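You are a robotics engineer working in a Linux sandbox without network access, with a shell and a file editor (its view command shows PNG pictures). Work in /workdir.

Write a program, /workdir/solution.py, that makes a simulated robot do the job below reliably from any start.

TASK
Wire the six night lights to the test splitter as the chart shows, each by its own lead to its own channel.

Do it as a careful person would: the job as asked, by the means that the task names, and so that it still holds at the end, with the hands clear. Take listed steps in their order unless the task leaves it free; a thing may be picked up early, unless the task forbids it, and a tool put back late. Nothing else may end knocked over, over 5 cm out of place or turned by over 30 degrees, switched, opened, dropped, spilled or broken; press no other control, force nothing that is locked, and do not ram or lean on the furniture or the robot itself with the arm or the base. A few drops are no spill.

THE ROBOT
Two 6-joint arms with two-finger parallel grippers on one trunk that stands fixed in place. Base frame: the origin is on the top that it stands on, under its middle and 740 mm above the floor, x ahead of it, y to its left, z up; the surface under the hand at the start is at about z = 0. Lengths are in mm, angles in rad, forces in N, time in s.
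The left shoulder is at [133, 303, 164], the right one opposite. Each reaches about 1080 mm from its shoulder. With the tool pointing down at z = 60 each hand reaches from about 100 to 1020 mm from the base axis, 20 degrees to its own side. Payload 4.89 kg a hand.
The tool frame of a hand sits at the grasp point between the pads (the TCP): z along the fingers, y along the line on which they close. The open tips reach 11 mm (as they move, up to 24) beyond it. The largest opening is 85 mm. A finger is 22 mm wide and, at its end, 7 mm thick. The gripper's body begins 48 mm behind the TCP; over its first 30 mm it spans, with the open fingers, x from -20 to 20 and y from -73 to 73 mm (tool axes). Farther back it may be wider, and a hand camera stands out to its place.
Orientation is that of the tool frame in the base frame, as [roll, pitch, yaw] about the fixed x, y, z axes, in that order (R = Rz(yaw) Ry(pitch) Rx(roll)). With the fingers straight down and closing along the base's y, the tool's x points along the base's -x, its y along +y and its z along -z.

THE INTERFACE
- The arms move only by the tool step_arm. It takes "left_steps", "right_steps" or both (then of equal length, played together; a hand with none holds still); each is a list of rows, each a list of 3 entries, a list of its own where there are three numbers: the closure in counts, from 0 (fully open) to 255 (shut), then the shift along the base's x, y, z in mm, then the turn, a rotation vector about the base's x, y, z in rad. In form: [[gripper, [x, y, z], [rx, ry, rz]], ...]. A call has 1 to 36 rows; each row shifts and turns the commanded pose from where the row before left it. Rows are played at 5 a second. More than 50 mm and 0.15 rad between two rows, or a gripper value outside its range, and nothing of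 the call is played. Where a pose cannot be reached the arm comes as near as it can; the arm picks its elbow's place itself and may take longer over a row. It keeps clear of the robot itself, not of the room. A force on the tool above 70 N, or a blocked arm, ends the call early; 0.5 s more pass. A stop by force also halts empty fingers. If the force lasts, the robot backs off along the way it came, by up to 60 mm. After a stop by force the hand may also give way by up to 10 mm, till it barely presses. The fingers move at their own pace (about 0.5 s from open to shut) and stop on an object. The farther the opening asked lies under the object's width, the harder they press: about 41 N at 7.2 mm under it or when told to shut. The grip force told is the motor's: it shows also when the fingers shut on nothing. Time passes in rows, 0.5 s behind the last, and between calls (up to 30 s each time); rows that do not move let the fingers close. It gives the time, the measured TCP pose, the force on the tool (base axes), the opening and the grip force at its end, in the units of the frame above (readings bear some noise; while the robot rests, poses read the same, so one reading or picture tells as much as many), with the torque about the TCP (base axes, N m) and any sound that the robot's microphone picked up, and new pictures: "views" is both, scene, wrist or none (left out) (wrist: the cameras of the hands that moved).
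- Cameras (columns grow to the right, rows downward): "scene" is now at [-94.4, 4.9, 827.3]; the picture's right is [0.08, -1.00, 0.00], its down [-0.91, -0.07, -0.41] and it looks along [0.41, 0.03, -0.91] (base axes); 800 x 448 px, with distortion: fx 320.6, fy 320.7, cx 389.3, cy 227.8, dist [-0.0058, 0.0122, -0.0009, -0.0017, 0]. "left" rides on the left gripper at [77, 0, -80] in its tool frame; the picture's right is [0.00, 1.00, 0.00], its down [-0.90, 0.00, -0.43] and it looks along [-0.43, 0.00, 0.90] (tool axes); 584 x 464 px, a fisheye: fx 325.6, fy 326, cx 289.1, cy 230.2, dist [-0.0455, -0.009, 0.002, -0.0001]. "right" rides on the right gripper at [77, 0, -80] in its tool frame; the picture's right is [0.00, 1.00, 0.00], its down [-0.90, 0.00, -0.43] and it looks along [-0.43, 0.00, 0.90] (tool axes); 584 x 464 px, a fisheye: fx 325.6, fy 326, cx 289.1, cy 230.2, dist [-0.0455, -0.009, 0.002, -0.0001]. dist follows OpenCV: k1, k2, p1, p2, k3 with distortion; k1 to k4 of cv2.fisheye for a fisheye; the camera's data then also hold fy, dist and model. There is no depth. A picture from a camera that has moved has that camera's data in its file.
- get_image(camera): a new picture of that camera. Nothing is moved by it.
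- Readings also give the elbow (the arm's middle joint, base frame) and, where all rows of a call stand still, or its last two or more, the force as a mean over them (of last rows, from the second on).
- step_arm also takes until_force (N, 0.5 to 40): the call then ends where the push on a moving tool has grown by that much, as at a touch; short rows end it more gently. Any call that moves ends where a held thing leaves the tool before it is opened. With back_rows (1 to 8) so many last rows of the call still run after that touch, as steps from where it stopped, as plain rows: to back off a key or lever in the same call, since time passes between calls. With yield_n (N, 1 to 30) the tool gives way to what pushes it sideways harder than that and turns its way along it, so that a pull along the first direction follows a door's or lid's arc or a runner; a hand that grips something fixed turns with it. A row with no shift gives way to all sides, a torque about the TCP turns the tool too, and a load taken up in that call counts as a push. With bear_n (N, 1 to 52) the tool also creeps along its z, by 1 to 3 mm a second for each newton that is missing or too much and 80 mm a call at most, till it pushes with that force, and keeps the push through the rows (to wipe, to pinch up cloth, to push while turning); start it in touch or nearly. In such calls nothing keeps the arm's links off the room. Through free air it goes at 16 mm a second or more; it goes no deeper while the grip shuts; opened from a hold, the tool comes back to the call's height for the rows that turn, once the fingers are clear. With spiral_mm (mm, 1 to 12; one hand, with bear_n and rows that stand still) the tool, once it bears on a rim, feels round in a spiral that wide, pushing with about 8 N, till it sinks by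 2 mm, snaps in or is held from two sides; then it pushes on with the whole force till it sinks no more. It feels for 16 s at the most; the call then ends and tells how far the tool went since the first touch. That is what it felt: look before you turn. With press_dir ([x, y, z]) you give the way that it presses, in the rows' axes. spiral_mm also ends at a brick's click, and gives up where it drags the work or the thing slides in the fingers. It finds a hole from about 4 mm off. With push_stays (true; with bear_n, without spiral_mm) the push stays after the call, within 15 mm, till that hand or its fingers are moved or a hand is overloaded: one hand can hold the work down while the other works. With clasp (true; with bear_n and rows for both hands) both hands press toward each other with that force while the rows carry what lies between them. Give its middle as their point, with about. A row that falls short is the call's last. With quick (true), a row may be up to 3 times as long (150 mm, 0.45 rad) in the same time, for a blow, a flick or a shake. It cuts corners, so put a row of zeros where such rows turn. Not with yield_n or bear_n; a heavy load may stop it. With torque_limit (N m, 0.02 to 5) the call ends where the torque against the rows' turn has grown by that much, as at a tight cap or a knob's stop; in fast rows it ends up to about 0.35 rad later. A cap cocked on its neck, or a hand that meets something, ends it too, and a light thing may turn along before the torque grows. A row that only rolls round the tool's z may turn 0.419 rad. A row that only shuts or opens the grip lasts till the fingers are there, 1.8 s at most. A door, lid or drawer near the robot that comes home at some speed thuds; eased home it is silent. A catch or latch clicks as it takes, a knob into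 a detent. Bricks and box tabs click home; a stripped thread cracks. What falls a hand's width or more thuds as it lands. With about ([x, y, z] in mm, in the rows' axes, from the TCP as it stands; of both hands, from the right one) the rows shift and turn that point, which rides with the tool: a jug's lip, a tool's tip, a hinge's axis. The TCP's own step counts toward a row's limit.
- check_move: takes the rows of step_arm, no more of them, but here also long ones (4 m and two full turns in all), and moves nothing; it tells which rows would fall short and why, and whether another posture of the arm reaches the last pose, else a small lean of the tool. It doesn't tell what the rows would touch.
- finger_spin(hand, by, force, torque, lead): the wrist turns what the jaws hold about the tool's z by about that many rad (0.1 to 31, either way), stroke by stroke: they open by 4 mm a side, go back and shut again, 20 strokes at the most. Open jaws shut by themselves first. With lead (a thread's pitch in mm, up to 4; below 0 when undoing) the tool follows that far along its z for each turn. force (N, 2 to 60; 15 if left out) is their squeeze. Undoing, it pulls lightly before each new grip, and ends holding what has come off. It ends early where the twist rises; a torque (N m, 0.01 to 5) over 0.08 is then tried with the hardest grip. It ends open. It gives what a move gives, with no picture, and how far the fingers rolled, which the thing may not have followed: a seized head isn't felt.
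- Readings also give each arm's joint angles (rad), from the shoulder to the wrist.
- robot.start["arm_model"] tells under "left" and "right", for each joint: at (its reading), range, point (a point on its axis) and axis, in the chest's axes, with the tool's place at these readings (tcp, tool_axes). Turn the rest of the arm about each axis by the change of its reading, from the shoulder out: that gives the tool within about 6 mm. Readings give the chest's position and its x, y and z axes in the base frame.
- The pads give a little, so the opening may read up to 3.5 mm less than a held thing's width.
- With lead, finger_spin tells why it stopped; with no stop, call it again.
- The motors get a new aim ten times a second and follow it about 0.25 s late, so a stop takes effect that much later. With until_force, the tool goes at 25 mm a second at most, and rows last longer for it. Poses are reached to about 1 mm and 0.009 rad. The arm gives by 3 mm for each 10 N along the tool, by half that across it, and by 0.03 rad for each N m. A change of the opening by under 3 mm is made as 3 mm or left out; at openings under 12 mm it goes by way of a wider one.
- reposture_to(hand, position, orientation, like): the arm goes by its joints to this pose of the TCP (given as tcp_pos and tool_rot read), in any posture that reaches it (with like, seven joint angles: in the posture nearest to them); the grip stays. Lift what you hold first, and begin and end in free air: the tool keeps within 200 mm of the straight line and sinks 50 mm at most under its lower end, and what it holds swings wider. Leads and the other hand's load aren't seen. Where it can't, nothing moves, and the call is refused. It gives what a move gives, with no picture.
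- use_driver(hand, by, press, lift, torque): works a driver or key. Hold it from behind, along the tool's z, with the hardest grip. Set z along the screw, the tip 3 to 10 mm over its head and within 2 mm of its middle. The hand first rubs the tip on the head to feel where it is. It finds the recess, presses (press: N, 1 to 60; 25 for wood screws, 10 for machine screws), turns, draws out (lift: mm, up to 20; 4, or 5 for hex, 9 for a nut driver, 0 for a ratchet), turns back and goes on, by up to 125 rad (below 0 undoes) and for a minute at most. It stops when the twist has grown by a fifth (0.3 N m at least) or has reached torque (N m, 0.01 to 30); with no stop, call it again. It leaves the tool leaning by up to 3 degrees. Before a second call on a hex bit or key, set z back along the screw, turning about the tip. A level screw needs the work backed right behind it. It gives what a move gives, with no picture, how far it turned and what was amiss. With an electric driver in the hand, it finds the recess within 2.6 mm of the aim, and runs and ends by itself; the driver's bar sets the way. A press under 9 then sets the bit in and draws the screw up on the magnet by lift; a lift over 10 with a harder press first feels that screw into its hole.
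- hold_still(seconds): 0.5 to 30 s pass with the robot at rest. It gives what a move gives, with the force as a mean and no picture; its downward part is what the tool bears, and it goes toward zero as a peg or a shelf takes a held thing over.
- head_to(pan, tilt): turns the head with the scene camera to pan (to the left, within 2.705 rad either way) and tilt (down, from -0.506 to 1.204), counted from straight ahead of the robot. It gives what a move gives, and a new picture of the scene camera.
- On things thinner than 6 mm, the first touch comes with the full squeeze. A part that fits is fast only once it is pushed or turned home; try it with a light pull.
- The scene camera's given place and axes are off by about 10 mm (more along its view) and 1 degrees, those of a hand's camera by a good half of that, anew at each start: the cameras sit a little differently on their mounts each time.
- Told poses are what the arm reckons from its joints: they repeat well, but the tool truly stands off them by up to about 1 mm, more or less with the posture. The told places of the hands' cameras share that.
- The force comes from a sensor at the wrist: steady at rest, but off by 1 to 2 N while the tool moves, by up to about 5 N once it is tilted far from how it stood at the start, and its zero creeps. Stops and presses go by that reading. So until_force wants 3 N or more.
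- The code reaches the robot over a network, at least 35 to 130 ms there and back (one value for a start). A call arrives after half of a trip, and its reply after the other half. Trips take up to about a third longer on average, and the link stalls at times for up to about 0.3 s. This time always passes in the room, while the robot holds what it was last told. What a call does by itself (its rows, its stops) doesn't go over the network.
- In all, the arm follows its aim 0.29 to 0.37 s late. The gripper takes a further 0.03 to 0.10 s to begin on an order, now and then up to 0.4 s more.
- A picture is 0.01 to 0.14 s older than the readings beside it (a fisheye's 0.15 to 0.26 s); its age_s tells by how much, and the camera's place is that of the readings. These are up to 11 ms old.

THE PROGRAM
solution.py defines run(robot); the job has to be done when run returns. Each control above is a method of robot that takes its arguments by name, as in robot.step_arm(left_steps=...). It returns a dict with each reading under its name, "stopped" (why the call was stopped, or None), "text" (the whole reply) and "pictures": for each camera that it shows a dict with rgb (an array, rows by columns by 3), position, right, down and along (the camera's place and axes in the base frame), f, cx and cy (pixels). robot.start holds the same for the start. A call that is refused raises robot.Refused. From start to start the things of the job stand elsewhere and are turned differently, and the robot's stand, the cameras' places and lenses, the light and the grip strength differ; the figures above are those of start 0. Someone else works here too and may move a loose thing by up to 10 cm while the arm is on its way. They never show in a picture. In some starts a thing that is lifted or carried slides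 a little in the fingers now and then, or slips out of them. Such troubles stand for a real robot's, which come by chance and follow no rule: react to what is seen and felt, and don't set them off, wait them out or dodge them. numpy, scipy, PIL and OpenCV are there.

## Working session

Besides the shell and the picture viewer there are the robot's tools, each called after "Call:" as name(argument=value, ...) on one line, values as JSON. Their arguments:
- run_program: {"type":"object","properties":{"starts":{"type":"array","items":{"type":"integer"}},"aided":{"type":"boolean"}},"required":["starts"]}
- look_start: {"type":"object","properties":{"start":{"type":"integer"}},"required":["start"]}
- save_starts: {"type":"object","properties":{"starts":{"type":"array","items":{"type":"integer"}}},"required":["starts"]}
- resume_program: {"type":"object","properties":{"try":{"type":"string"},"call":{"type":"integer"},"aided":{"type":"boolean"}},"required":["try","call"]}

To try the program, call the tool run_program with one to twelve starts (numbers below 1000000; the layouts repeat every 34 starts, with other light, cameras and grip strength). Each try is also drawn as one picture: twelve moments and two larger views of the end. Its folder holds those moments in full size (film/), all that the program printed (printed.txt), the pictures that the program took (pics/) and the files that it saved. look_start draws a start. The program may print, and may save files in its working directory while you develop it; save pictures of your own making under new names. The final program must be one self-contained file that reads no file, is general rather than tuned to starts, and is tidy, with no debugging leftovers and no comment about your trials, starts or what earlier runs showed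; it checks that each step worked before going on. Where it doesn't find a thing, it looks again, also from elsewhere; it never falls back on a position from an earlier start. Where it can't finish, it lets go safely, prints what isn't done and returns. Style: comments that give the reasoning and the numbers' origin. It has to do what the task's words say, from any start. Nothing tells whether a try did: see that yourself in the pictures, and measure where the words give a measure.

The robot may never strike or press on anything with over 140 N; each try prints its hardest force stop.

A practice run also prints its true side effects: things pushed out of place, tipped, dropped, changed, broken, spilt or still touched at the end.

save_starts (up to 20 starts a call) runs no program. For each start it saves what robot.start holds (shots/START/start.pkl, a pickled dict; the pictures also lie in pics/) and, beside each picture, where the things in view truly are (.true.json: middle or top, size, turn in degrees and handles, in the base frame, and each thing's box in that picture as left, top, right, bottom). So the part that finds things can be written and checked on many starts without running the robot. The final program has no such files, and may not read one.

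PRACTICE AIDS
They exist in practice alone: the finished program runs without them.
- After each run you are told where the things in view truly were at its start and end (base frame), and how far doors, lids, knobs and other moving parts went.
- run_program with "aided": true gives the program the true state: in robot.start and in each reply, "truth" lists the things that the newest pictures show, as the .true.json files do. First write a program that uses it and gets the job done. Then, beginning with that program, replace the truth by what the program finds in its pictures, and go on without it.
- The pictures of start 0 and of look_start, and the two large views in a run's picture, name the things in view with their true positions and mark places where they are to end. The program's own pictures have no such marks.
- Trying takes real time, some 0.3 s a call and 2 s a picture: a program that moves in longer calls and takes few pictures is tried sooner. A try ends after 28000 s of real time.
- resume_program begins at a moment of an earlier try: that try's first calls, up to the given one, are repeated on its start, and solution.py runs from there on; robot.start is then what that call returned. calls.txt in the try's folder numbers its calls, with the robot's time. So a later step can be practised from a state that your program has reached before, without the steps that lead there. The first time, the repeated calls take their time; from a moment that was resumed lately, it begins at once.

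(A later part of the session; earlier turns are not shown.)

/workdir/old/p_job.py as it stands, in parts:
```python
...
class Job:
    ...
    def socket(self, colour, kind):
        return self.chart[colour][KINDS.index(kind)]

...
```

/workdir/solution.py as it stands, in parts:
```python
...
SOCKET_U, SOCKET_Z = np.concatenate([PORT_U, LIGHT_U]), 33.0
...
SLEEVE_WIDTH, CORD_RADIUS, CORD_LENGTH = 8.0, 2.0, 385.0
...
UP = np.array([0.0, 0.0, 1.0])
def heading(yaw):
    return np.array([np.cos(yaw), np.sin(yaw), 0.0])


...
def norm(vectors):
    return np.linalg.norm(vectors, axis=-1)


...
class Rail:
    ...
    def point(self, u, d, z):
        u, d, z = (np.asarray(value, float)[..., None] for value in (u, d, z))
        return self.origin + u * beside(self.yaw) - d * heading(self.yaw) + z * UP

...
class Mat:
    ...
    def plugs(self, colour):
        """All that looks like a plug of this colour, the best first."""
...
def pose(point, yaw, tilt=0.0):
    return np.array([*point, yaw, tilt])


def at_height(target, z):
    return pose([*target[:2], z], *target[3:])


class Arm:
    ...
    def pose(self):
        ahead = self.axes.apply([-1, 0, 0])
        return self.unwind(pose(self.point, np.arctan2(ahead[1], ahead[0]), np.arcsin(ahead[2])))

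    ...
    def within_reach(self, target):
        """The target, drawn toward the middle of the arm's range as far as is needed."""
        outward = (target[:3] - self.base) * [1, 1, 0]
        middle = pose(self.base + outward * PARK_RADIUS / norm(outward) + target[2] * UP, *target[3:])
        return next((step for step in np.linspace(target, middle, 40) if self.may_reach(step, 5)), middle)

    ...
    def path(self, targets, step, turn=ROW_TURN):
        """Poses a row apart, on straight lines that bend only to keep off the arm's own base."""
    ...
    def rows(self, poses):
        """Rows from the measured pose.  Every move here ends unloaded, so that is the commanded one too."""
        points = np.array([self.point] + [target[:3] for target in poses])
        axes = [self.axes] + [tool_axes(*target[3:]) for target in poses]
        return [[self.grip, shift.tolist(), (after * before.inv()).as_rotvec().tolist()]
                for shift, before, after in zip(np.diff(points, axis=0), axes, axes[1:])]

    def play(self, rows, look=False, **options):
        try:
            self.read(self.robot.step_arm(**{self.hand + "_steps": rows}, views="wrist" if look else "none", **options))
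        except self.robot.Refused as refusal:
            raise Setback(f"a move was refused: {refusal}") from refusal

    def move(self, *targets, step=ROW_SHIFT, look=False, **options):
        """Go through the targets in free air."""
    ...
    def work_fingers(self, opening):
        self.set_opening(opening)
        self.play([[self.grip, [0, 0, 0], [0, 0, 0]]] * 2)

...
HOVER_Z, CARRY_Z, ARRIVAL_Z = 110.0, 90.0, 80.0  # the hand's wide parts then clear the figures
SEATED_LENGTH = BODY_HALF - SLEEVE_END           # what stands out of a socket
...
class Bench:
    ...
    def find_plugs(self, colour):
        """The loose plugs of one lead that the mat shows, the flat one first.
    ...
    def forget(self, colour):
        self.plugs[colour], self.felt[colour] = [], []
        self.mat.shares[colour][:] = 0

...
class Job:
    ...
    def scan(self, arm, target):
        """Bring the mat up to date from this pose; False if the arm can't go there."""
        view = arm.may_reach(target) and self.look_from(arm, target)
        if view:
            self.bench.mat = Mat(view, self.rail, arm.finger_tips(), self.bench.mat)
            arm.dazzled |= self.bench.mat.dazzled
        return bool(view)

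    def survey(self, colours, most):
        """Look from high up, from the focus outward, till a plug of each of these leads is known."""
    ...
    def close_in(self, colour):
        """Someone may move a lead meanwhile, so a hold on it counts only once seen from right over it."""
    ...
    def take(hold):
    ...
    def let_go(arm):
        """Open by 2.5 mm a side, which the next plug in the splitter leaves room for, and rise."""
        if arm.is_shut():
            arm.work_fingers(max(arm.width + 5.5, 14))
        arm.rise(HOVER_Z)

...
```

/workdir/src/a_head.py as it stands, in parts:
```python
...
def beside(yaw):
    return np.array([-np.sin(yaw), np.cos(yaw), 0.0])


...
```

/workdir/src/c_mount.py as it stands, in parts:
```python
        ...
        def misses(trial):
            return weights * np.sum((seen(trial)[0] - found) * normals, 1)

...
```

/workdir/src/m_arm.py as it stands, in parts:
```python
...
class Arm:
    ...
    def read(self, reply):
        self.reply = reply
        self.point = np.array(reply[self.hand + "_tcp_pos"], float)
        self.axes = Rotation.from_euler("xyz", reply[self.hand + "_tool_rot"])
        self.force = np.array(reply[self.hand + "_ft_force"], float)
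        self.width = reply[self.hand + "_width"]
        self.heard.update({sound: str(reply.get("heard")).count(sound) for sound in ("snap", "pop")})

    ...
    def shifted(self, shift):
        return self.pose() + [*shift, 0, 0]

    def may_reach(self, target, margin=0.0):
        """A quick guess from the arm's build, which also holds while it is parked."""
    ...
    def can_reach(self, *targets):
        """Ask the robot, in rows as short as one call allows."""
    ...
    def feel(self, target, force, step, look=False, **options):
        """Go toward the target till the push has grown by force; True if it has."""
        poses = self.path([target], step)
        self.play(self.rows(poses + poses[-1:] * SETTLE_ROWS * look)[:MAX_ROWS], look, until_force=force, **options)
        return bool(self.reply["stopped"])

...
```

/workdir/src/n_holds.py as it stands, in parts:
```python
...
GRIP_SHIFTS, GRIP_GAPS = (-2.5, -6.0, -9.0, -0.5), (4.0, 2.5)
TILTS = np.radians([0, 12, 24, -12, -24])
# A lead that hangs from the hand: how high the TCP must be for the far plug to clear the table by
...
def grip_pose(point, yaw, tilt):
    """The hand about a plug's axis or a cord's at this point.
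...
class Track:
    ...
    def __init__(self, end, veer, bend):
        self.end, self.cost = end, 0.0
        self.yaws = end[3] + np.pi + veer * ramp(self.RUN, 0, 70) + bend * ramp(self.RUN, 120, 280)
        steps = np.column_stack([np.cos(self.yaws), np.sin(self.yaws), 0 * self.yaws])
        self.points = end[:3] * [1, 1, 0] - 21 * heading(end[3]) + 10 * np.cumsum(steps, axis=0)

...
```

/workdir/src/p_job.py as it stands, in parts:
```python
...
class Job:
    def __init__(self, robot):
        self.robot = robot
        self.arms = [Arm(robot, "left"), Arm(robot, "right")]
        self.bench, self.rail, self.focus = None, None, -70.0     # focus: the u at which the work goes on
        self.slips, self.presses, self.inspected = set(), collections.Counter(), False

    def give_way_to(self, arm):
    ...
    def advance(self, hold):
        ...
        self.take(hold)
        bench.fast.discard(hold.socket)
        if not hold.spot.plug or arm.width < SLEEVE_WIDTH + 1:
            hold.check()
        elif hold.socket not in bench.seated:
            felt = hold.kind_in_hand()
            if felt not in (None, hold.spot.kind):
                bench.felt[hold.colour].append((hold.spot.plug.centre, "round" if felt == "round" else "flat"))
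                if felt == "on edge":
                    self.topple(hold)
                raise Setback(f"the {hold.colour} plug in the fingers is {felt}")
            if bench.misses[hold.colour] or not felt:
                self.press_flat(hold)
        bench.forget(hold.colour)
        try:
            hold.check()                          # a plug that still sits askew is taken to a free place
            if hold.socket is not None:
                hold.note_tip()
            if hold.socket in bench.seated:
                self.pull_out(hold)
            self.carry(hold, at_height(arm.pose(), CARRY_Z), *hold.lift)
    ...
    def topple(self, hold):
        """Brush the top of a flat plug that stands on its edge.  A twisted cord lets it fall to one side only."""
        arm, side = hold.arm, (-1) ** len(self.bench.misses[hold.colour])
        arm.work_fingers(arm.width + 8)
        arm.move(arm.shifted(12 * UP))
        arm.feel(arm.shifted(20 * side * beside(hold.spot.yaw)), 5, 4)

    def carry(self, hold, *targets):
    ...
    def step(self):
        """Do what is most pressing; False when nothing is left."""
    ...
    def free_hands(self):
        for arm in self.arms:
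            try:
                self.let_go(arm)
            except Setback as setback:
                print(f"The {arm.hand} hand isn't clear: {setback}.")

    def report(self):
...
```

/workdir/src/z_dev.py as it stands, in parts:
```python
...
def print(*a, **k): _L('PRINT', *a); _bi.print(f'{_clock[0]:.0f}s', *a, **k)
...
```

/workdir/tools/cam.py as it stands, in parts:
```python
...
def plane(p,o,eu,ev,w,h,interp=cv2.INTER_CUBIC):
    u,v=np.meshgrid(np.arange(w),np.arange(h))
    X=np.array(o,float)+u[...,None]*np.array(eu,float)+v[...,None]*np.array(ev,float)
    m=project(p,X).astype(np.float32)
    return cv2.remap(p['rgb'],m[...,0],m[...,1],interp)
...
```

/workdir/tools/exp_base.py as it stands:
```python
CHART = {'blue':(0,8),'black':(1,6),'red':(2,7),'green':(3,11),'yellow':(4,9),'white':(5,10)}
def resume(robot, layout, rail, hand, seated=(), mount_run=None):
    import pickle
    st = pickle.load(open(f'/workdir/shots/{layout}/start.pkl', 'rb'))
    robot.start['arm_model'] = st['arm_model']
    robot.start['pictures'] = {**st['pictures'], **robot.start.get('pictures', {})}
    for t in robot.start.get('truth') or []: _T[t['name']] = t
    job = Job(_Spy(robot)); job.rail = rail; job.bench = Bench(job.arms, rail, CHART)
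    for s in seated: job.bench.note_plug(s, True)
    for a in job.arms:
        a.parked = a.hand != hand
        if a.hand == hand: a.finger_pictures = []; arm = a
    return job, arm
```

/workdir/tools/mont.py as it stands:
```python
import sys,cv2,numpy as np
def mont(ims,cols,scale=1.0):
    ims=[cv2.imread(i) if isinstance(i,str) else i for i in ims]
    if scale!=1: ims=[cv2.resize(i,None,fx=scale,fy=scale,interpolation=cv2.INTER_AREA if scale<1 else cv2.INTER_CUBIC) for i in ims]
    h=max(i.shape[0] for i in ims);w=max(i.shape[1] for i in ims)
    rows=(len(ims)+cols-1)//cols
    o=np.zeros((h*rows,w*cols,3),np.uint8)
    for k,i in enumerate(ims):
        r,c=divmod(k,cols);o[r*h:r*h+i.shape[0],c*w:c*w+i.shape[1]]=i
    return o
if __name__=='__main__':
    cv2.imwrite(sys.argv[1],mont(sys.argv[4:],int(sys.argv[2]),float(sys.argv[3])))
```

View /workdir/v/m1.png

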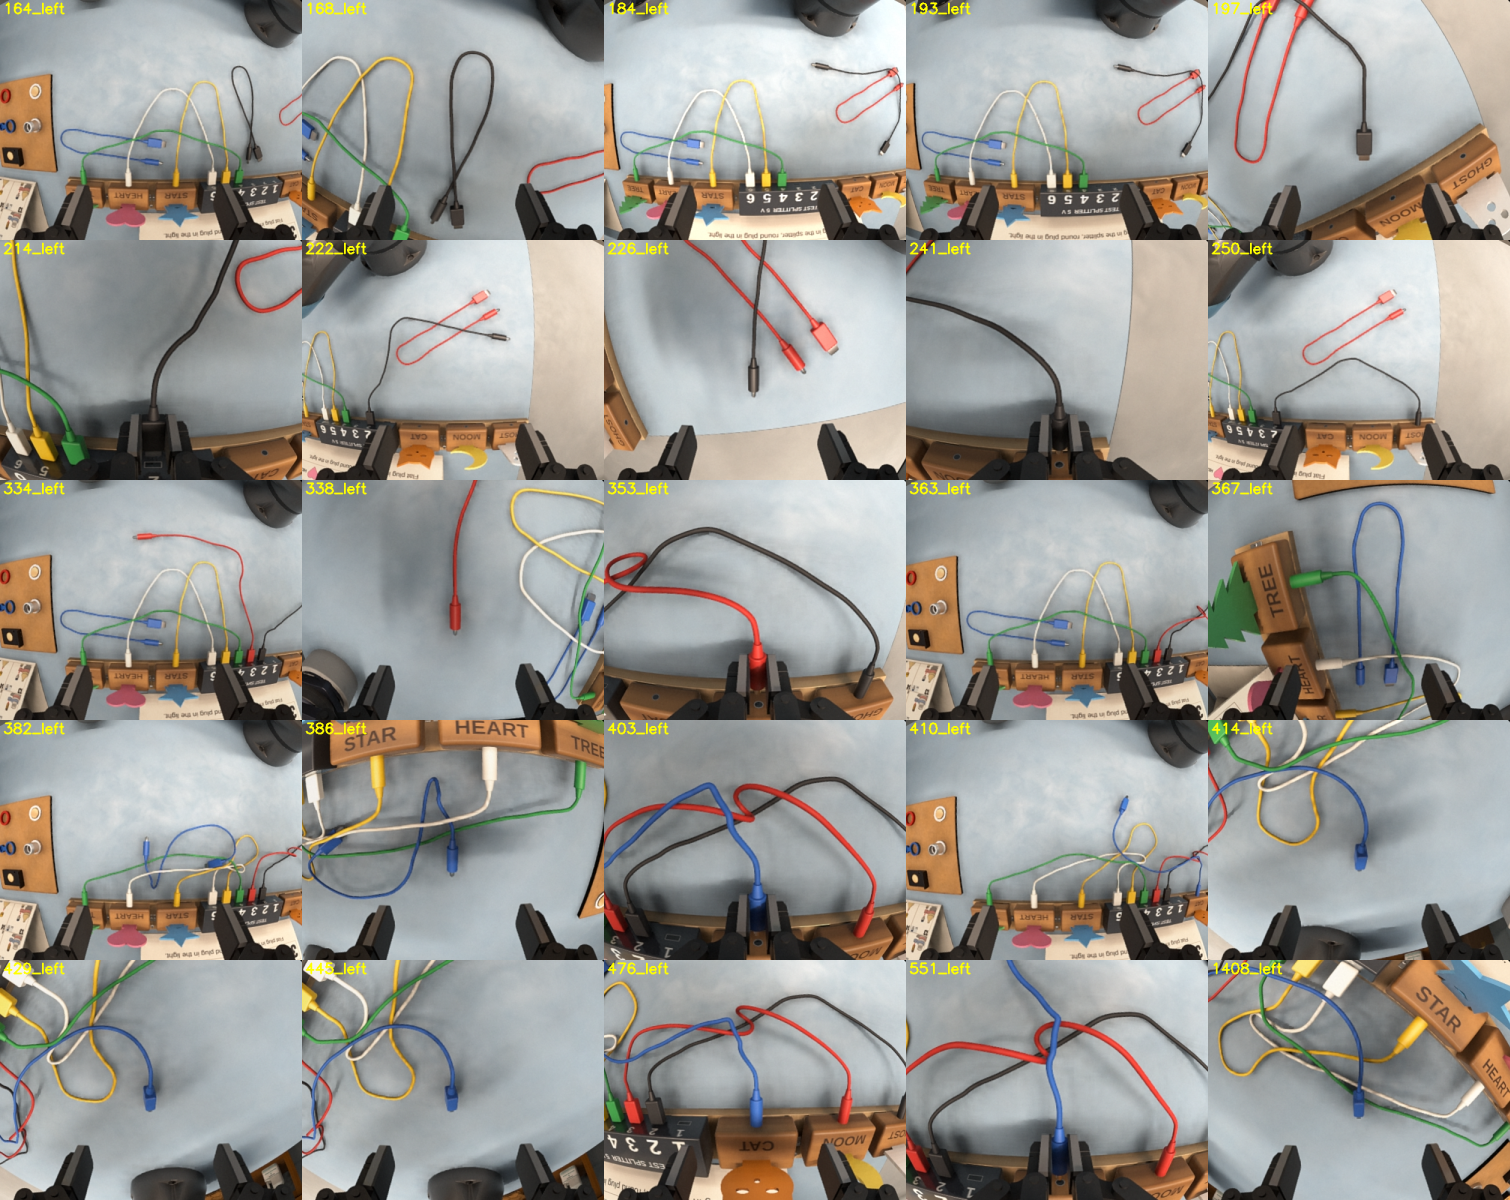

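View /workdir/v/m.png

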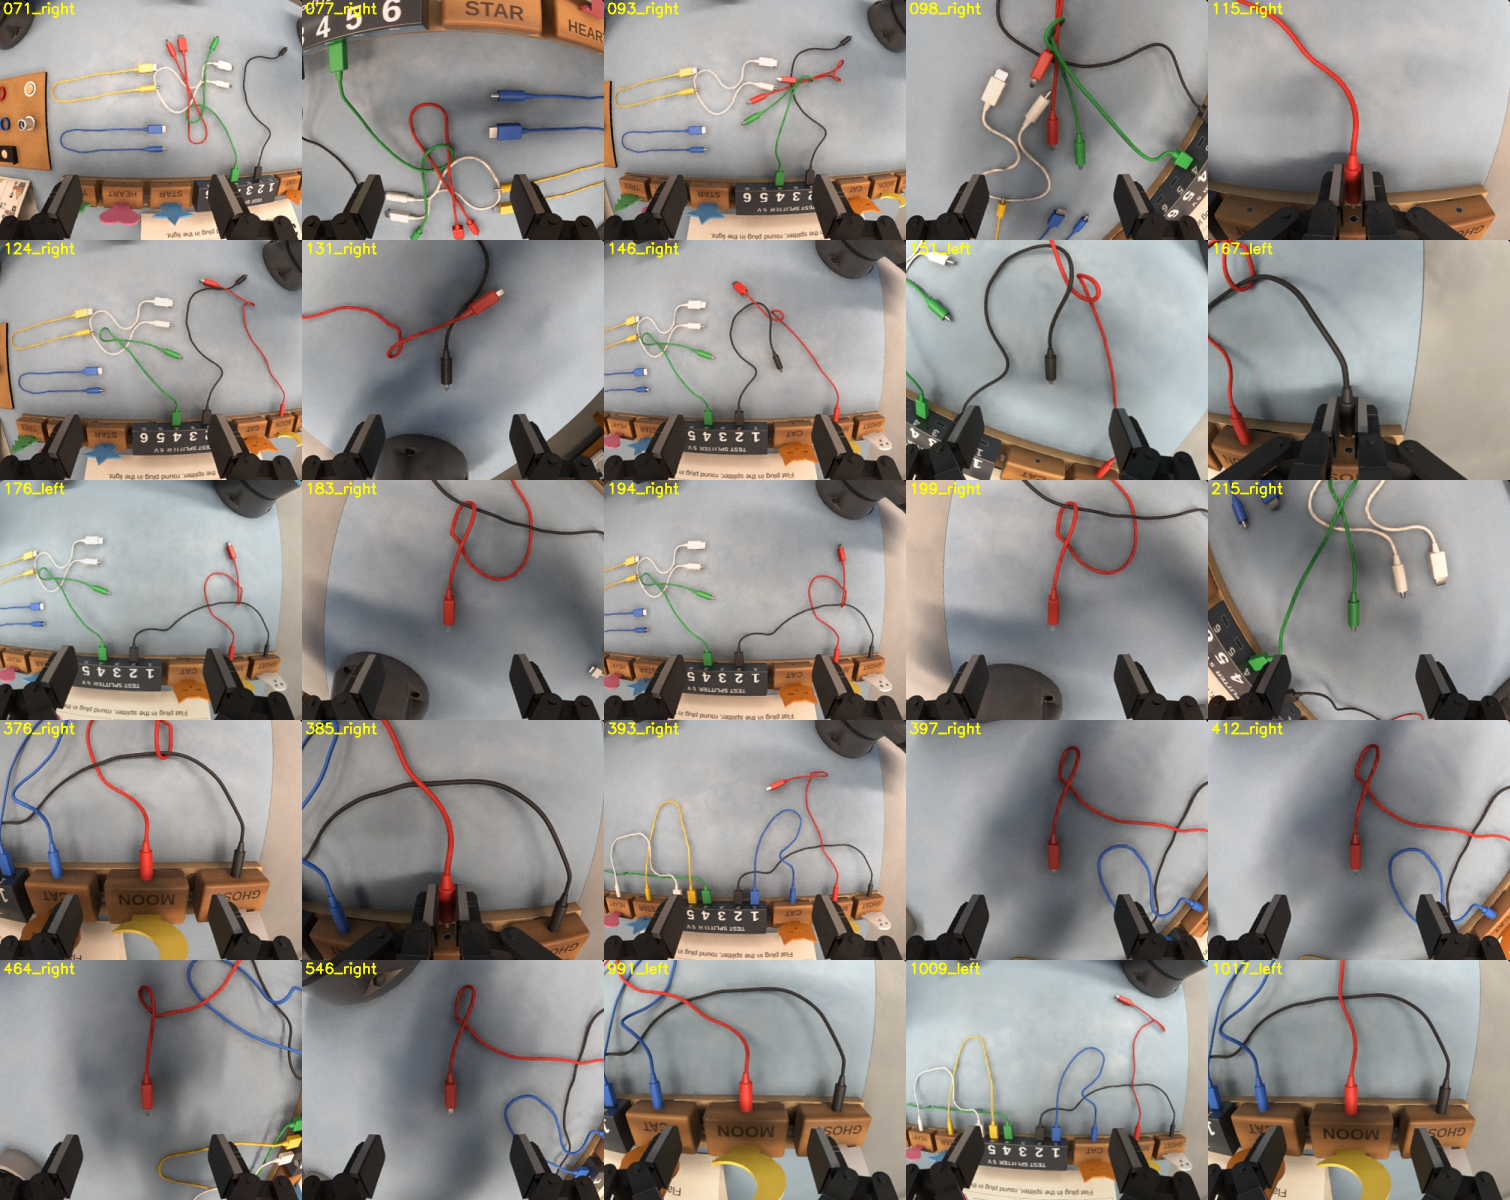

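```bash
cd /workdir && sed -n 1,14p tools/show.py; cat runs/037_start353/pics/373_right.json | head -c 700; echo; python - <<'EOF'
import glob
for s,ns in ((353,(315,320,329,352,373,377)),(352,(410,414)),(370,(176,183,393,397))):
    fs=sorted(glob.glob(f'runs/037_start{s}/pics/*.png'),key=lambda f:int(f.split('/')[-1].split('_')[0]))
    nums=[int(f.split('/')[-1].split('_')[0]) for f in fs if not f.split('/')[-1].startswith('000')]
    C=open(f'runs/037_start{s}/calls.txt').read().split('\n')
    for n in ns:
        k=nums.index(n); call=n-k
        print(s,n,call,C[call-2:call+1])
EOF
```

```text
"""show.py run cols scale call[@x,y,w,h]... ; run:call also allowed; -1 = last"""
import sys,glob,re
sys.path.insert(0,'/workdir/tools')
from mont import mont
import cv2
def picmap(run):
    fs=[f for f in sorted(glob.glob(f'/workdir/runs/{run}/pics/*.png'),key=lambda f:int(f.split('/')[-1].split('_')[0])) if not f.split('/')[-1].startswith('000')]
    calls=[int(l.split()[0][1:]) for l in open(f'/workdir/runs/{run}/log.txt') if l.startswith('#') and ' PIC' in l]
    return dict(zip(calls,[f[:-4] for f in fs]))
if __name__=='__main__':
    ims=[]
    for n in sys.argv[4:]:
        r=sys.argv[1];crop=None
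        if '@' in n: n,crop=n.split('@');crop=list(map(int,crop.split(',')))
{"position": [239.6, 181.3, 377.0], "right": [-0.0037, 1.0, -0.0052], "down": [0.9834, 0.0046, 0.1812], "along": [0.1812, -0.0044, -0.9834], "f": 325.6, "cx": 289.1, "cy": 230.2, "fy": 326.0, "dist": [-0.0455, -0.009, 0.002, -0.0001], "model": "fisheye", "age_s": 0.203}
353 315 276 ['275 755.4 s step_arm', '276 758.0 s step_arm', '277 759.5 s step_arm']
353 320 280 ['279 760.7 s check_move', '280 762.9 s step_arm', '281 764.6 s check_move']
353 329 288 ['287 772.8 s check_move', '288 774.3 s step_arm', '289 776.2 s step_arm']
353 352 310 ['309 836.2 s step_arm', '310 837.1 s step_arm', '311 838.9 s step_arm']
353 373 327 ['326 888.7 s step_arm', '327 891.0 s step_arm', '328 892.7 s step_arm']
353 377 330 ['329 894.7 s step_arm', '330 898.0 s step_arm', '331 900.6 s step_arm']
352 410 365 ['364 966.2 s check_move', '365 969.1 s step_arm', '366 970.8 s check_move']
352 414 368 ['367 970.8 s check_move', '368 970.9 s check_move', '369 975.9 s step_arm']
370 176 158 ['157 461.6 s step_arm', '158 463.0 s step_arm', '159 464.3 s step_arm']
370 183 164 ['163 468.8 s check_move', '164 475.2 s step_arm', '165 478.9 s check_move']
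370 393 345 ['344 946.2 s step_arm', '345 949.0 s step_arm', '346 951.9 s step_arm']
370 397 348 ['347 953.2 s step_arm', '348 954.4 s step_arm', '349 954.5 s check_move']
```

```bash
cd /workdir && for a in "353 270 350" "352 355 385" "370 335 365"; do set -- $a; echo "== $1"; awk -v lo=$2 -v hi=$3 '{d=$2-p; p=$2; if($1>=lo&&$1<=hi) printf "%s:%s:%.1f ", $1,substr($4,1,1),d}' runs/037_start$1/calls.txt; echo; done
```

```text
== 353
270:s:26.2 271:s:4.7 272:s:1.6 273:s:2.4 274:s:1.3 275:s:3.6 276:s:2.6 277:s:1.5 278:s:1.1 279:c:0.1 280:s:2.2 281:c:1.7 282:c:0.0 283:c:0.1 284:c:0.1 285:s:6.3 286:c:1.6 287:c:0.1 288:s:1.5 289:s:1.9 290:s:1.4 291:s:10.1 292:s:7.8 293:s:2.3 294:s:1.4 295:s:2.6 296:s:2.2 297:s:2.1 298:s:1.0 299:s:3.2 300:s:1.1 301:s:1.0 302:s:2.0 303:s:2.5 304:s:2.6 305:s:1.4 306:s:1.0 307:s:3.1 308:s:1.1 309:s:10.1 310:s:0.9 311:s:1.8 312:s:1.3 313:s:1.3 314:c:0.1 315:s:1.9 316:c:2.1 317:c:0.1 318:c:0.1 319:s:2.1 320:s:1.4 321:s:1.9 322:s:1.4 323:s:1.7 324:s:28.2 325:s:4.7 326:s:1.5 327:s:2.3 328:s:1.7 329:s:2.0 330:s:3.3 331:s:2.6 332:s:1.4 333:s:1.1 334:c:0.1 335:s:2.1 336:c:1.8 337:c:0.1 338:c:0.0 339:s:3.8 340:c:1.8 341:c:0.1 342:s:1.5 343:s:2.0 344:s:1.3 345:s:1.3 346:s:1.0 347:s:1.9 348:s:1.3 349:c:0.1 350:s:3.8 
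== 352
355:s:0.9 356:s:4.6 357:s:1.2 358:s:2.3 359:s:1.2 360:s:3.4 361:s:2.9 362:s:1.2 363:s:1.1 364:c:0.0 365:s:2.9 366:c:1.7 367:c:0.0 368:c:0.1 369:s:5.0 370:c:1.7 371:c:0.0 372:s:1.5 373:s:2.0 374:s:1.7 375:s:1.3 376:s:0.8 377:s:1.9 378:s:1.2 379:c:0.1 380:s:5.1 381:c:1.9 382:c:0.1 383:c:0.0 384:s:4.7 385:c:1.8 
== 370
335:s:1.4 336:s:1.9 337:s:1.4 338:s:1.8 339:s:22.4 340:s:4.8 341:s:1.1 342:s:2.4 343:s:1.4 344:s:3.0 345:s:2.8 346:s:2.9 347:s:1.3 348:s:1.2 349:c:0.1 350:s:2.3 351:c:1.6 352:c:0.0 353:c:0.1 354:s:3.0 355:c:1.8 356:c:0.1 357:s:1.5 358:s:2.0 359:s:1.3 360:s:1.4 361:s:1.0 362:s:1.9 363:s:1.4 364:c:0.1 365:s:2.9 
```

```bash
cd /workdir && cp solution.py old/final_037.py && cat > tools/exp_bend.py <<'EOF'
def state(colour, tag):
    t = _T.get(f'{colour} flat plug'); print(tag, t and (t['centre'], t['yaw'], t.get('tilt')))
def run(robot):
    global _CAP
    _CAP = 1e9
    job, arm = resume(robot, LAYOUT, RAIL, HAND, [s for s in range(12) if s != CHART[COLOUR][0]])
    bench, rail = job.bench, job.rail
    job.survey([COLOUR], 3); state(COLOUR, 'before')
    for rep in range(REPS):
        hold = job.close_in(COLOUR); arm = hold.arm
        job.take(hold); print('width', arm.width, hold.spot.plug is not None, hold.socket)
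        if arm.width > 14: print('flat now'); break
        anchor = rail.point(SOCKET_U[CHART[COLOUR][1]], SEATED_LENGTH, SOCKET_Z)
        offset = 21 * heading(hold.spot.yaw) + 17 * UP
        top = arm.within_reach(pose(anchor + offset - 40 * heading(rail.yaw) + (CORD_LENGTH + 30) * UP, hold.spot.yaw))
        way = top[:3] - offset - anchor; way /= norm(way); print('way', way)
        def at(r): return pose(anchor + offset + r * way, hold.spot.yaw)
        try: arm.move(at_height(arm.pose(), CARRY_Z), at(CORD_LENGTH - 70), step=35, until_force=4)
        except Setback as s: print(s)
        f0 = arm.force.copy(); r = (arm.point - offset - anchor) @ way
        for i in range(40):
            pull = -(arm.force - f0) @ way
            r += 6 if pull < 0.8 else 2 if pull < 2 else 1
            arm.play(arm.rows(arm.path([at(r)], 6)) + [[arm.grip, [0, 0, 0], [0, 0, 0]]] * 3, look=i % 4 == 0)
            _L('   pull', round(r), (arm.force - f0).round(1))
            if -(arm.force - f0) @ way > PULL: break
        print('taut at', round(r), (arm.force - f0).round(1))
        arm.move(at(r - 60), look=True)
        arm.move(at_height(hold.origin, 120), at_height(hold.origin, hold.origin[2] + DROP), step=30, look=True)
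        arm.work_fingers(arm.width + 16); job.let_go(arm)
        bench.forget(COLOUR); job.scan(arm, hold.hover); state(COLOUR, 'after'); bench.plugs[COLOUR] = bench.find_plugs(COLOUR)
EOF
cat > tools/xb.sh <<'EOF'
#!/bin/bash
# xb.sh expfile "settings"
cd /workdir; cat src/[a-z]_*.py tools/exp_base.py > solution.py; echo "$2" >> solution.py; cat tools/$1 >> solution.py; python3 -m py_compile solution.py; rm -rf __pycache__
EOF
chmod +x tools/xb.sh; tools/xb.sh exp_bend.py "LAYOUT,RAIL,HAND,COLOUR,PULL,DROP,REPS=13,Rail(394.3,380.2,0.0),'right','white',3.5,20,2"
```

```text
(no output)
```

Call:
resume_program(try="037_start353", call=335, aided=true)

```text
start 353: the program ran to its end; ended at 979 s after 41 calls; force stops 0; side effects: nl lead white a is still touched; picture: runs/038_start353/film.png
truly, at the start (base frame, mm): black lead middle [313.0, 336.0, 2.0]; black flat plug middle [308.0, 453.0, 6.0], turned 173.0 degrees; black round plug middle [347.0, 448.0, 6.0], turned 173.0 degrees; red lead middle [49.0, 600.0, 2.0]; red flat plug middle [96.0, 707.0, 6.0], turned 146.0 degrees; red round plug middle [130.0, 685.0, 6.0], turned 146.0 degrees; blue lead middle [359.0, 133.0, 2.0]; blue flat plug middle [333.0, 245.0, 6.0], turned -174.0 degrees; blue round plug middle [370.0, 250.0, 6.0], turned -177.0 degrees; yellow lead middle [216.0, 110.0, 2.0]; yellow flat plug middle [230.0, 226.0, 6.0], turned 163.0 degrees; yellow round plug middle [268.0, 215.0, 6.0], turned 163.0 degrees; white lead middle [177.0, 231.0, 2.0]; white flat plug middle [177.0, 347.0, 6.0], turned 170.0 degrees; white round plug middle [217.0, 340.0, 6.0], turned 170.0 degrees; green lead middle [281.0, 512.0, 2.0]
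truly, at the end (base frame, mm): black lead middle [304.0, 573.0, 22.0]; black flat plug middle [381.0, 427.0, 33.0], turned 88.0 degrees; black round plug middle [381.0, 718.0, 33.0], turned -89.0 degrees; red lead middle [284.0, 516.0, 35.0]; red flat plug middle [381.0, 396.0, 33.0], turned 90.0 degrees; red round plug middle [381.0, 625.0, 33.0], turned -90.0 degrees; blue lead middle [284.0, 514.0, 22.0]; blue flat plug middle [381.0, 458.0, 33.0], turned 90.0 degrees; blue round plug middle [381.0, 532.0, 33.0], turned -90.0 degrees; yellow lead middle [270.0, 280.0, 13.0]; yellow flat plug middle [381.0, 334.0, 33.0], turned 90.0 degrees; yellow round plug middle [381.0, 228.0, 33.0], turned 90.0 degrees; white lead middle [229.0, 145.0, 52.0]; white flat plug middle [108.0, 154.0, 8.0], turned 6.0 degrees; white round plug middle [381.0, 135.0, 34.0], turned 90.0 degrees; green lead middle [318.0, 203.0, 15.0]
907s before ([117.0, 151.0, 10.0], 80.0, 85)
921s width 10.8 True 5
921s way [-0.1  0.   1. ]
960s taut at 371 [ 0.8 -0.6 -3.9]
970s after ([108.0, 154.0, 8.0], 7.0, 88)
979s width 19.2 True 5
979s flat now
```

```bash
cd /workdir && grep -E "pull|HEARD|STOP" runs/038_start353/log.txt | cut -c1-150 | tr '\n' ';'; ls runs/038_start353/pics | grep png | tr '\n' ' '; python - <<'EOF'
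import glob,sys,cv2
sys.path.insert(0,'tools')
from mont import mont
fs=sorted([f for f in glob.glob('runs/038_start353/pics/*.png') if 'scene' not in f],key=lambda f:int(f.split('/')[-1].split('_')[0]))
cv2.imwrite('v/m.png',mont([cv2.imread(f)[0:400,40:544] for f in fs[-12:]],4,0.7))
EOF
```

```text
   pull 321 [ 0.  -0.1  0.4];   pull 327 [0.4 0.1 0.4];   pull 333 [ 0.2 -0.2  0.3];   pull 339 [ 0.1  0.1 -0.1];   pull 345 [0.2 0.  0.2];   pull 351 [ 0.2  0.  -0.6];   pull 357 [ 0.3  0.3 -0.7];   pull 363 [ 0.2 -0.2 -1.2];   pull 365 [ 0.3 -0.5 -1.8];   pull 367 [ 0.7 -0.5 -2.2];   pull 368 [ 0.7 -0.2 -2.4];   pull 369 [ 0.3 -0.1 -3.3];   pull 370 [ 0.5 -0.5 -3.4];   pull 371 [ 0.8 -0.6 -3.9];375_right.png 377_right.png 381_right.png 386_right.png 389_right.png 393_right.png 397_right.png 401_right.png 403_right.png 404_right.png 408_right.png 412_right.png 417_right.png 
```

View /workdir/v/m.png

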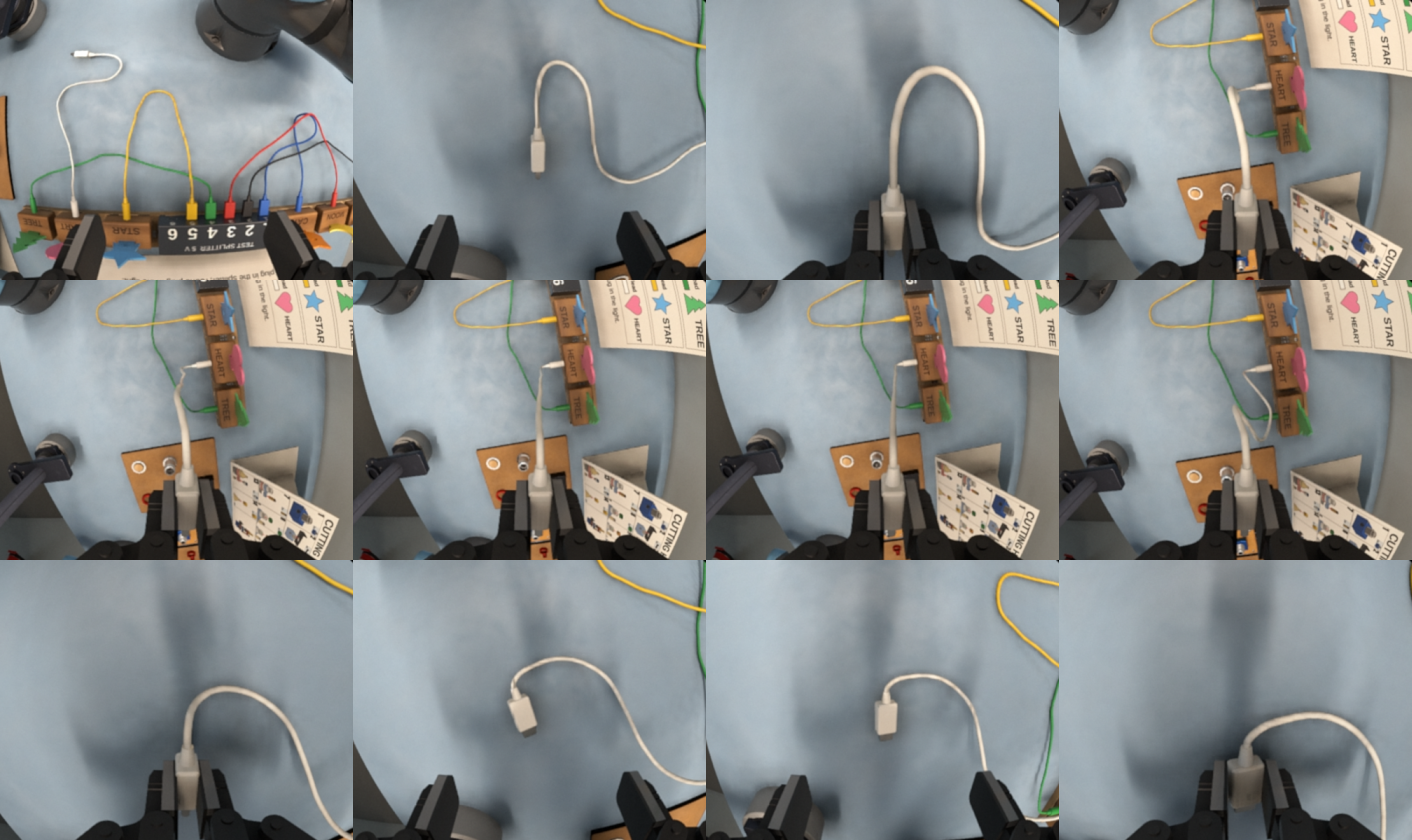

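```bash
cd /workdir && python - <<'EOF'
import glob,re
for f in sorted(glob.glob('runs/0[12-3][0-9]_*/log.txt')):
    n=len(re.findall('PRINT.*on edge',open(f).read()))
    if n: print(f.split('/')[1],n,end='; ')
p='src/p_job.py'
s=open(p).read()
def rep(a,b):
    global s
    assert s.count(a)==1,a
    s=s.replace(a,b)
rep('''                if felt == "on edge":
                    self.topple(hold)
''','''                if felt == "on edge":
                    self.on_edge[hold.colour] += 1
                    if self.on_edge[hold.colour] % 2 or not self.bend_flat(hold):
                        self.topple(hold)
''')
rep('''        arm, side = hold.arm, (-1) ** len(self.bench.misses[hold.colour])
        arm.work_fingers(arm.width + 8)
        arm.move(arm.shifted(12 * UP))
        arm.feel(arm.shifted(20 * side * beside(hold.spot.yaw)), 5, 4)
''','''        arm, side = hold.arm, (-1) ** (self.on_edge[hold.colour] // 2)
        arm.work_fingers(arm.width + 8)
        arm.move(arm.shifted(12 * UP))
        arm.feel(arm.shifted(20 * side * beside(hold.spot.yaw)), 5, 4)

    def bend_flat(self, hold):
        """Reshape a cord that keeps its flat plug on edge; False unless the other plug is in to pull against.

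        A cord keeps its bends, and the one nearest to a plug lies flat on the table.  Drawn upward with
        4 N, less than pulls a plug out, it loses old bends and gets a new one in the held plug's plane.
        """
        arm, far = hold.arm, self.bench.socket(hold.colour, "round")
        anchor = self.rail.point(SOCKET_U[far], SEATED_LENGTH, SOCKET_Z)
        outward = (hold.spot.point - anchor) * [1, 1, 0]
        grip = grip_pose(anchor + TAIL_BACK * heading(hold.spot.yaw), hold.spot.yaw, 0.0)
        for slope in np.radians([84, 70, 55]) if far in self.bench.seated else ():
            way = np.array([*(np.sin(slope) * UP + np.cos(slope) * outward / norm(outward)), 0, 0])
            lift, slack, taut = at_height(hold.pose, CARRY_Z), grip + (CORD_LENGTH - 65) * way, grip + CORD_LENGTH * way
            if arm.may_reach(slack) and arm.may_reach(taut) and arm.can_reach(lift, slack, taut):
                self.bench.forget(hold.colour)
                arm.move(lift, step=35)
                if not arm.feel(slack, 6, 35):
                    arm.feel(taut, 4, 2)
                # Let go from 20 mm up, or the table would press the new bend out again.
                arm.move(lift, at_height(hold.pose, hold.pose[2] + 20), step=30)
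                arm.work_fingers(arm.width + 16)
                return True
        return False
''')
rep('''        self.slips, self.presses, self.inspected = set(), collections.Counter(), False
''','''        self.slips, self.inspected = set(), False
        self.presses, self.on_edge = collections.Counter(), collections.Counter()
''')
open(p,'w').write(s)
p='src/n_holds.py'
s=open(p).read()
rep('''TILTS = np.radians''','''TAIL_BACK = 21.0          # the cord then leaves the sleeve this far behind the pads' middle
TILTS = np.radians''')
rep("- 21 * heading(end[3])","- TAIL_BACK * heading(end[3])")
open(p,'w').write(s)
EOF
cat > tools/exp_go.py <<'EOF'
def run(robot):
    global _CAP
    _CAP = robot.start['clock'] + MORE
    job, arm = resume(robot, LAYOUT, RAIL, HAND, [s for s in range(12) if s not in LOOSE])
    try:
        for i in range(30):
            try:
                if not job.step(): break
            except Setback as s: print(s); job.free_hands()
    except _Cap: print('CAP')
    job.report()
EOF
tools/xb.sh exp_go.py "LAYOUT,RAIL,HAND,LOOSE,MORE=13,Rail(394.3,380.2,0.0),'right',(5,),600"
```

```text
(no output)
```

Call:
resume_program(try="037_start353", call=335, aided=true)

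```text
start 353: the program ran to its end; ended at 1048 s after 67 calls; force stops 0; side effects: none; picture: runs/039_start353/film.png
truly, at the start (base frame, mm): black lead middle [313.0, 336.0, 2.0]; black flat plug middle [308.0, 453.0, 6.0], turned 173.0 degrees; black round plug middle [347.0, 448.0, 6.0], turned 173.0 degrees; red lead middle [49.0, 600.0, 2.0]; red flat plug middle [96.0, 707.0, 6.0], turned 146.0 degrees; red round plug middle [130.0, 685.0, 6.0], turned 146.0 degrees; blue lead middle [359.0, 133.0, 2.0]; blue flat plug middle [333.0, 245.0, 6.0], turned -174.0 degrees; blue round plug middle [370.0, 250.0, 6.0], turned -177.0 degrees; yellow lead middle [216.0, 110.0, 2.0]; yellow flat plug middle [230.0, 226.0, 6.0], turned 163.0 degrees; yellow round plug middle [268.0, 215.0, 6.0], turned 163.0 degrees; white lead middle [177.0, 231.0, 2.0]; white flat plug middle [177.0, 347.0, 6.0], turned 170.0 degrees; white round plug middle [217.0, 340.0, 6.0], turned 170.0 degrees; green lead middle [281.0, 512.0, 2.0]
truly, at the end (base frame, mm): black lead middle [304.0, 573.0, 22.0]; black flat plug middle [381.0, 427.0, 33.0], turned 88.0 degrees; black round plug middle [381.0, 718.0, 33.0], turned -89.0 degrees; red lead middle [284.0, 516.0, 35.0]; red flat plug middle [381.0, 396.0, 33.0], turned 90.0 degrees; red round plug middle [381.0, 625.0, 33.0], turned -90.0 degrees; blue lead middle [284.0, 514.0, 22.0]; blue flat plug middle [381.0, 458.0, 33.0], turned 90.0 degrees; blue round plug middle [381.0, 532.0, 33.0], turned -90.0 degrees; yellow lead middle [270.0, 281.0, 13.0]; yellow flat plug middle [381.0, 334.0, 33.0], turned 90.0 degrees; yellow round plug middle [381.0, 228.0, 33.0], turned 90.0 degrees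; white lead middle [344.0, 250.0, 61.0]; white flat plug middle [381.0, 303.0, 34.0], turned 90.0 degrees; white round plug middle [381.0, 135.0, 33.0], turned 90.0 degrees; green lead middle [318.0, 203.0, 15.0]
925s the white plug in the fingers is on edge
968s the white plug in the fingers is on edge
1048s All six lights are wired.
```

```bash
cd /workdir && python tools/sum.py 039_start353 | cut -c1-330; tools/xb.sh exp_go.py "LAYOUT,RAIL,HAND,LOOSE,MORE=12,Rail(444.3,330.2,0.0),'left',(0,),600"
```

```text
#11 920s L2 <right white flat ->5 at [117.1 150.4  25.5] yaw -100 tilt 0 c 0.0> w11.2 inhand[ 0.6 -0.2 14.9] tilt86
    925s PRINT the white plug in the fingers is on edge
#26 942s L2 <right white flat ->5 at [131.7 149.6  25.5] yaw -98 tilt 0 c 2.5> w11.2 inhand[ 0.5  0.4 15.6] tilt85
    968s PRINT the white plug in the fingers is on edge
#44 985s L2 <right white flat ->5 at [118.9 161.1  25.5] yaw -81 tilt 0 c 10.0> w16.8 inhand[-3.8 -0.6 19.5] tilt90 ~wz25.5/24.8 ~wz31.3/17.2 ~Pz24.3/16.8 ~wz24.3/16.8 |12:2.6 |19:5.3 |27:9.4* |32:9.4
    1048s PRINT All six lights are wired.
```

Call:
resume_program(try="037_start352", call=365, aided=true)

```text
start 352: the program ran to its end; ended at 1571 s after 327 calls; force stops 0; side effects: none; picture: runs/040_start352/film.png
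truly, at the start (base frame, mm): black lead middle [319.0, 261.0, 5.0]; black flat plug middle [358.0, 371.0, 7.0], turned 149.0 degrees; black round plug middle [395.0, 350.0, 6.0], turned 158.0 degrees; red lead middle [268.0, 513.0, 2.0]; red flat plug middle [192.0, 601.0, 6.0], turned -149.0 degrees; red round plug middle [226.0, 622.0, 6.0], turned -149.0 degrees; blue lead middle [369.0, 19.0, 2.0]; blue flat plug middle [365.0, 136.0, 6.0], turned 172.0 degrees; blue round plug middle [404.0, 131.0, 6.0], turned 172.0 degrees; yellow lead middle [204.0, 161.0, 2.0]; yellow flat plug middle [176.0, 274.0, 6.0], turned -176.0 degrees; yellow round plug middle [216.0, 277.0, 6.0], turned -176.0 degrees; white lead middle [333.0, 284.0, 3.0]; white flat plug middle [255.0, 370.0, 6.0], turned -151.0 degrees; white round plug middle [289.0, 393.0, 6.0], turned -147.0 degrees; green lead middle [360.0, 469.0, 2.0]
truly, at the end (base frame, mm): black lead middle [355.0, 523.0, 14.0]; black flat plug middle [431.0, 376.0, 33.0], turned 90.0 degrees; black round plug middle [431.0, 668.0, 33.0], turned -90.0 degrees; red lead middle [365.0, 461.0, 33.0]; red flat plug middle [431.0, 345.0, 33.0], turned -90.0 degrees; red round plug middle [431.0, 575.0, 33.0], turned 91.0 degrees; blue lead middle [328.0, 340.0, 21.0]; blue flat plug middle [233.0, 278.0, 14.0], turned 139.0 degrees; blue round plug middle [431.0, 482.0, 33.0], turned 90.0 degrees; yellow lead middle [345.0, 280.0, 12.0]; yellow flat plug middle [431.0, 284.0, 33.0], turned 90.0 degrees; yellow round plug middle [431.0, 178.0, 33.0], turned 89.0 degrees; white lead middle [365.0, 220.0, 14.0]; white flat plug middle [431.0, 252.0, 33.0], turned 92.0 degrees; white round plug middle [431.0, 85.0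, 33.0], turned 89.0 degrees; green lead middle [368.0, 162.0, 18.0]
992s the blue plug in the fingers is on edge
1038s the blue plug in the fingers is on edge
1278s no hold on the blue lead was confirmed
1329s no hold on the blue lead was confirmed
1380s no hold on the blue lead was confirmed
1430s no hold on the blue lead was confirmed
1480s no hold on the blue lead was confirmed
1530s no hold on the blue lead was confirmed
1571s CAP
1571s Not done: the blue lead's flat plug.
```

```bash
cd /workdir && python tools/sum.py 040_start352 | cut -c1-330; tools/xb.sh exp_go.py "LAYOUT,RAIL,HAND,LOOSE,MORE=30,Rail(444.3,130.2,0.0),'right',(2,),600"
```

```text
#11 988s L2 <left blue flat ->0 at [245.6 263.   26.9] yaw 153 tilt 12 c 1.0> w11.3 inhand[ 1.2 -0.9 12.2] tilt68
    992s PRINT the blue plug in the fingers is on edge
#26 1011s L2 <left blue flat ->0 at [243.3 261.9  26.9] yaw 148 tilt 12 c 3.5> w11.3 inhand[ 1.8 -0.3 12.5] tilt67
    1038s PRINT the blue plug in the fingers is on edge
#51 1078s L4 <left blue round ->8 at [428.3 482.2  52.5] yaw 0 tilt 0 c 14.0 land [236. 144.] tc3.5> w11.7 inhand[-2.3  0.5 19.4] tilt88
    1080s #52 1080.0s move<pull_out l [409.5 482.2  53.4] F[ 0.3 -0.3  0.2] w11.7 HEARD pop |12:11.9* |32:15.8
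#84 1167s L6 <left blue round ->8 at [425.7 480.1  52.5] yaw 1 tilt 0 c 16.5 land [295. 206.] tc5.1> w12.1 inhand[-5.1 -0.  19.3] tilt90
    1169s #85 1169.0s move<pull_out l [406.  479.6  52. ] F[-0.8 -0.2 -0.3] w12.1 HEARD pop |12:8.5* |32:15.1
    1278s PRINT no hold on the blue lead was confirmed
    1329s PRINT no hold on the blue lead was confirmed
    1380s PRINT no hold on the blue lead was confirmed
    1430s PRINT no hold on the blue lead was confirmed
    1480s PRINT no hold on the blue lead was confirmed
    1530s PRINT no hold on the blue lead was confirmed
    1571s PRINT CAP
    1571s PRINT Not done: the blue lead's flat plug.
```

Call:
resume_program(try="037_start370", call=350, aided=true)

```text
start 370: the program ran to its end; ended at 1558 s after 318 calls; force stops 0; side effects: nl lead yellow is still touched; nl lead white is still touched; picture: runs/041_start370/film.png
truly, at the start (base frame, mm): black lead middle [342.0, 25.0, 2.0]; black flat plug middle [325.0, 123.0, 6.0], turned -177.0 degrees; black round plug middle [365.0, 126.0, 6.0], turned -177.0 degrees; red lead middle [275.0, 261.0, 4.0]; red flat plug middle [237.0, 370.0, 6.0], turned -170.0 degrees; red round plug middle [271.0, 379.0, 6.0], turned -176.0 degrees; blue lead middle [365.0, -166.0, 2.0]; blue flat plug middle [342.0, -52.0, 6.0], turned -178.0 degrees; blue round plug middle [382.0, -51.0, 6.0], turned -178.0 degrees; yellow lead middle [257.0, -183.0, 2.0]; yellow flat plug middle [223.0, -71.0, 6.0], turned -173.0 degrees; yellow round plug middle [263.0, -66.0, 6.0], turned -173.0 degrees; white lead middle [256.0, 2.0, 4.0]; white flat plug middle [208.0, 87.0, 6.0], turned 174.0 degrees; white round plug middle [248.0, 83.0, 6.0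], turned 174.0 degrees; green lead middle [289.0, 269.0, 4.0]
truly, at the end (base frame, mm): black lead middle [362.0, 330.0, 15.0]; black flat plug middle [431.0, 177.0, 33.0], turned 88.0 degrees; black round plug middle [431.0, 468.0, 33.0], turned -91.0 degrees; red lead middle [339.0, 260.0, 29.0]; red flat plug middle [431.0, 145.0, 33.0], turned -90.0 degrees; red round plug middle [431.0, 375.0, 32.0], turned -96.0 degrees; blue lead middle [335.0, 250.0, 20.0]; blue flat plug middle [431.0, 208.0, 33.0], turned 89.0 degrees; yellow lead middle [291.0, 38.0, 18.0]; yellow flat plug middle [331.0, 75.0, 9.0], turned -49.0 degrees; white lead middle [347.0, -46.0, 22.0]; white flat plug middle [431.0, 52.0, 33.0], turned 91.0 degrees; white round plug middle [431.0, -115.0, 33.0], turned 89.0 degrees; green lead middle [391.0, -54.0, 24.0]; green flat plug middle [430.0, 113.0, 33.0], turned 93.0 degrees; green round plug middle [431.0, -207.0, 33.0], turned 89.0 degrees
977s the red plug in the fingers is on edge
1018s the red plug in the fingers is on edge
1255s the left arm was stopped: stopped in row 12 (left hand): the force on the tool changed by as much as was asked; the commanded pose now lies on the row's line, as far along as the tool got
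1288s the fingers are 10.8 mm apart, not square on the yellow lead
1325s the fingers are 10.8 mm apart, not square on the yellow lead
1359s the fingers are 10.8 mm apart, not square on the yellow lead
1390s the fingers are 10.8 mm apart, not square on the yellow lead
1424s the fingers are 10.8 mm apart, not square on the yellow lead
1457s the fingers are 10.8 mm apart, not square on the yellow lead
1507s the left arm was stopped: stopped in row 11 (left hand): the force on the tool changed by as much as was asked; the commanded pose now lies on the row's line, as far along as the tool got
1542s the fingers are 10.8 mm apart, not square on the yellow lead
1558s CAP
1558s Not done: the yellow lead's flat plug, the yellow lead's round plug.
```

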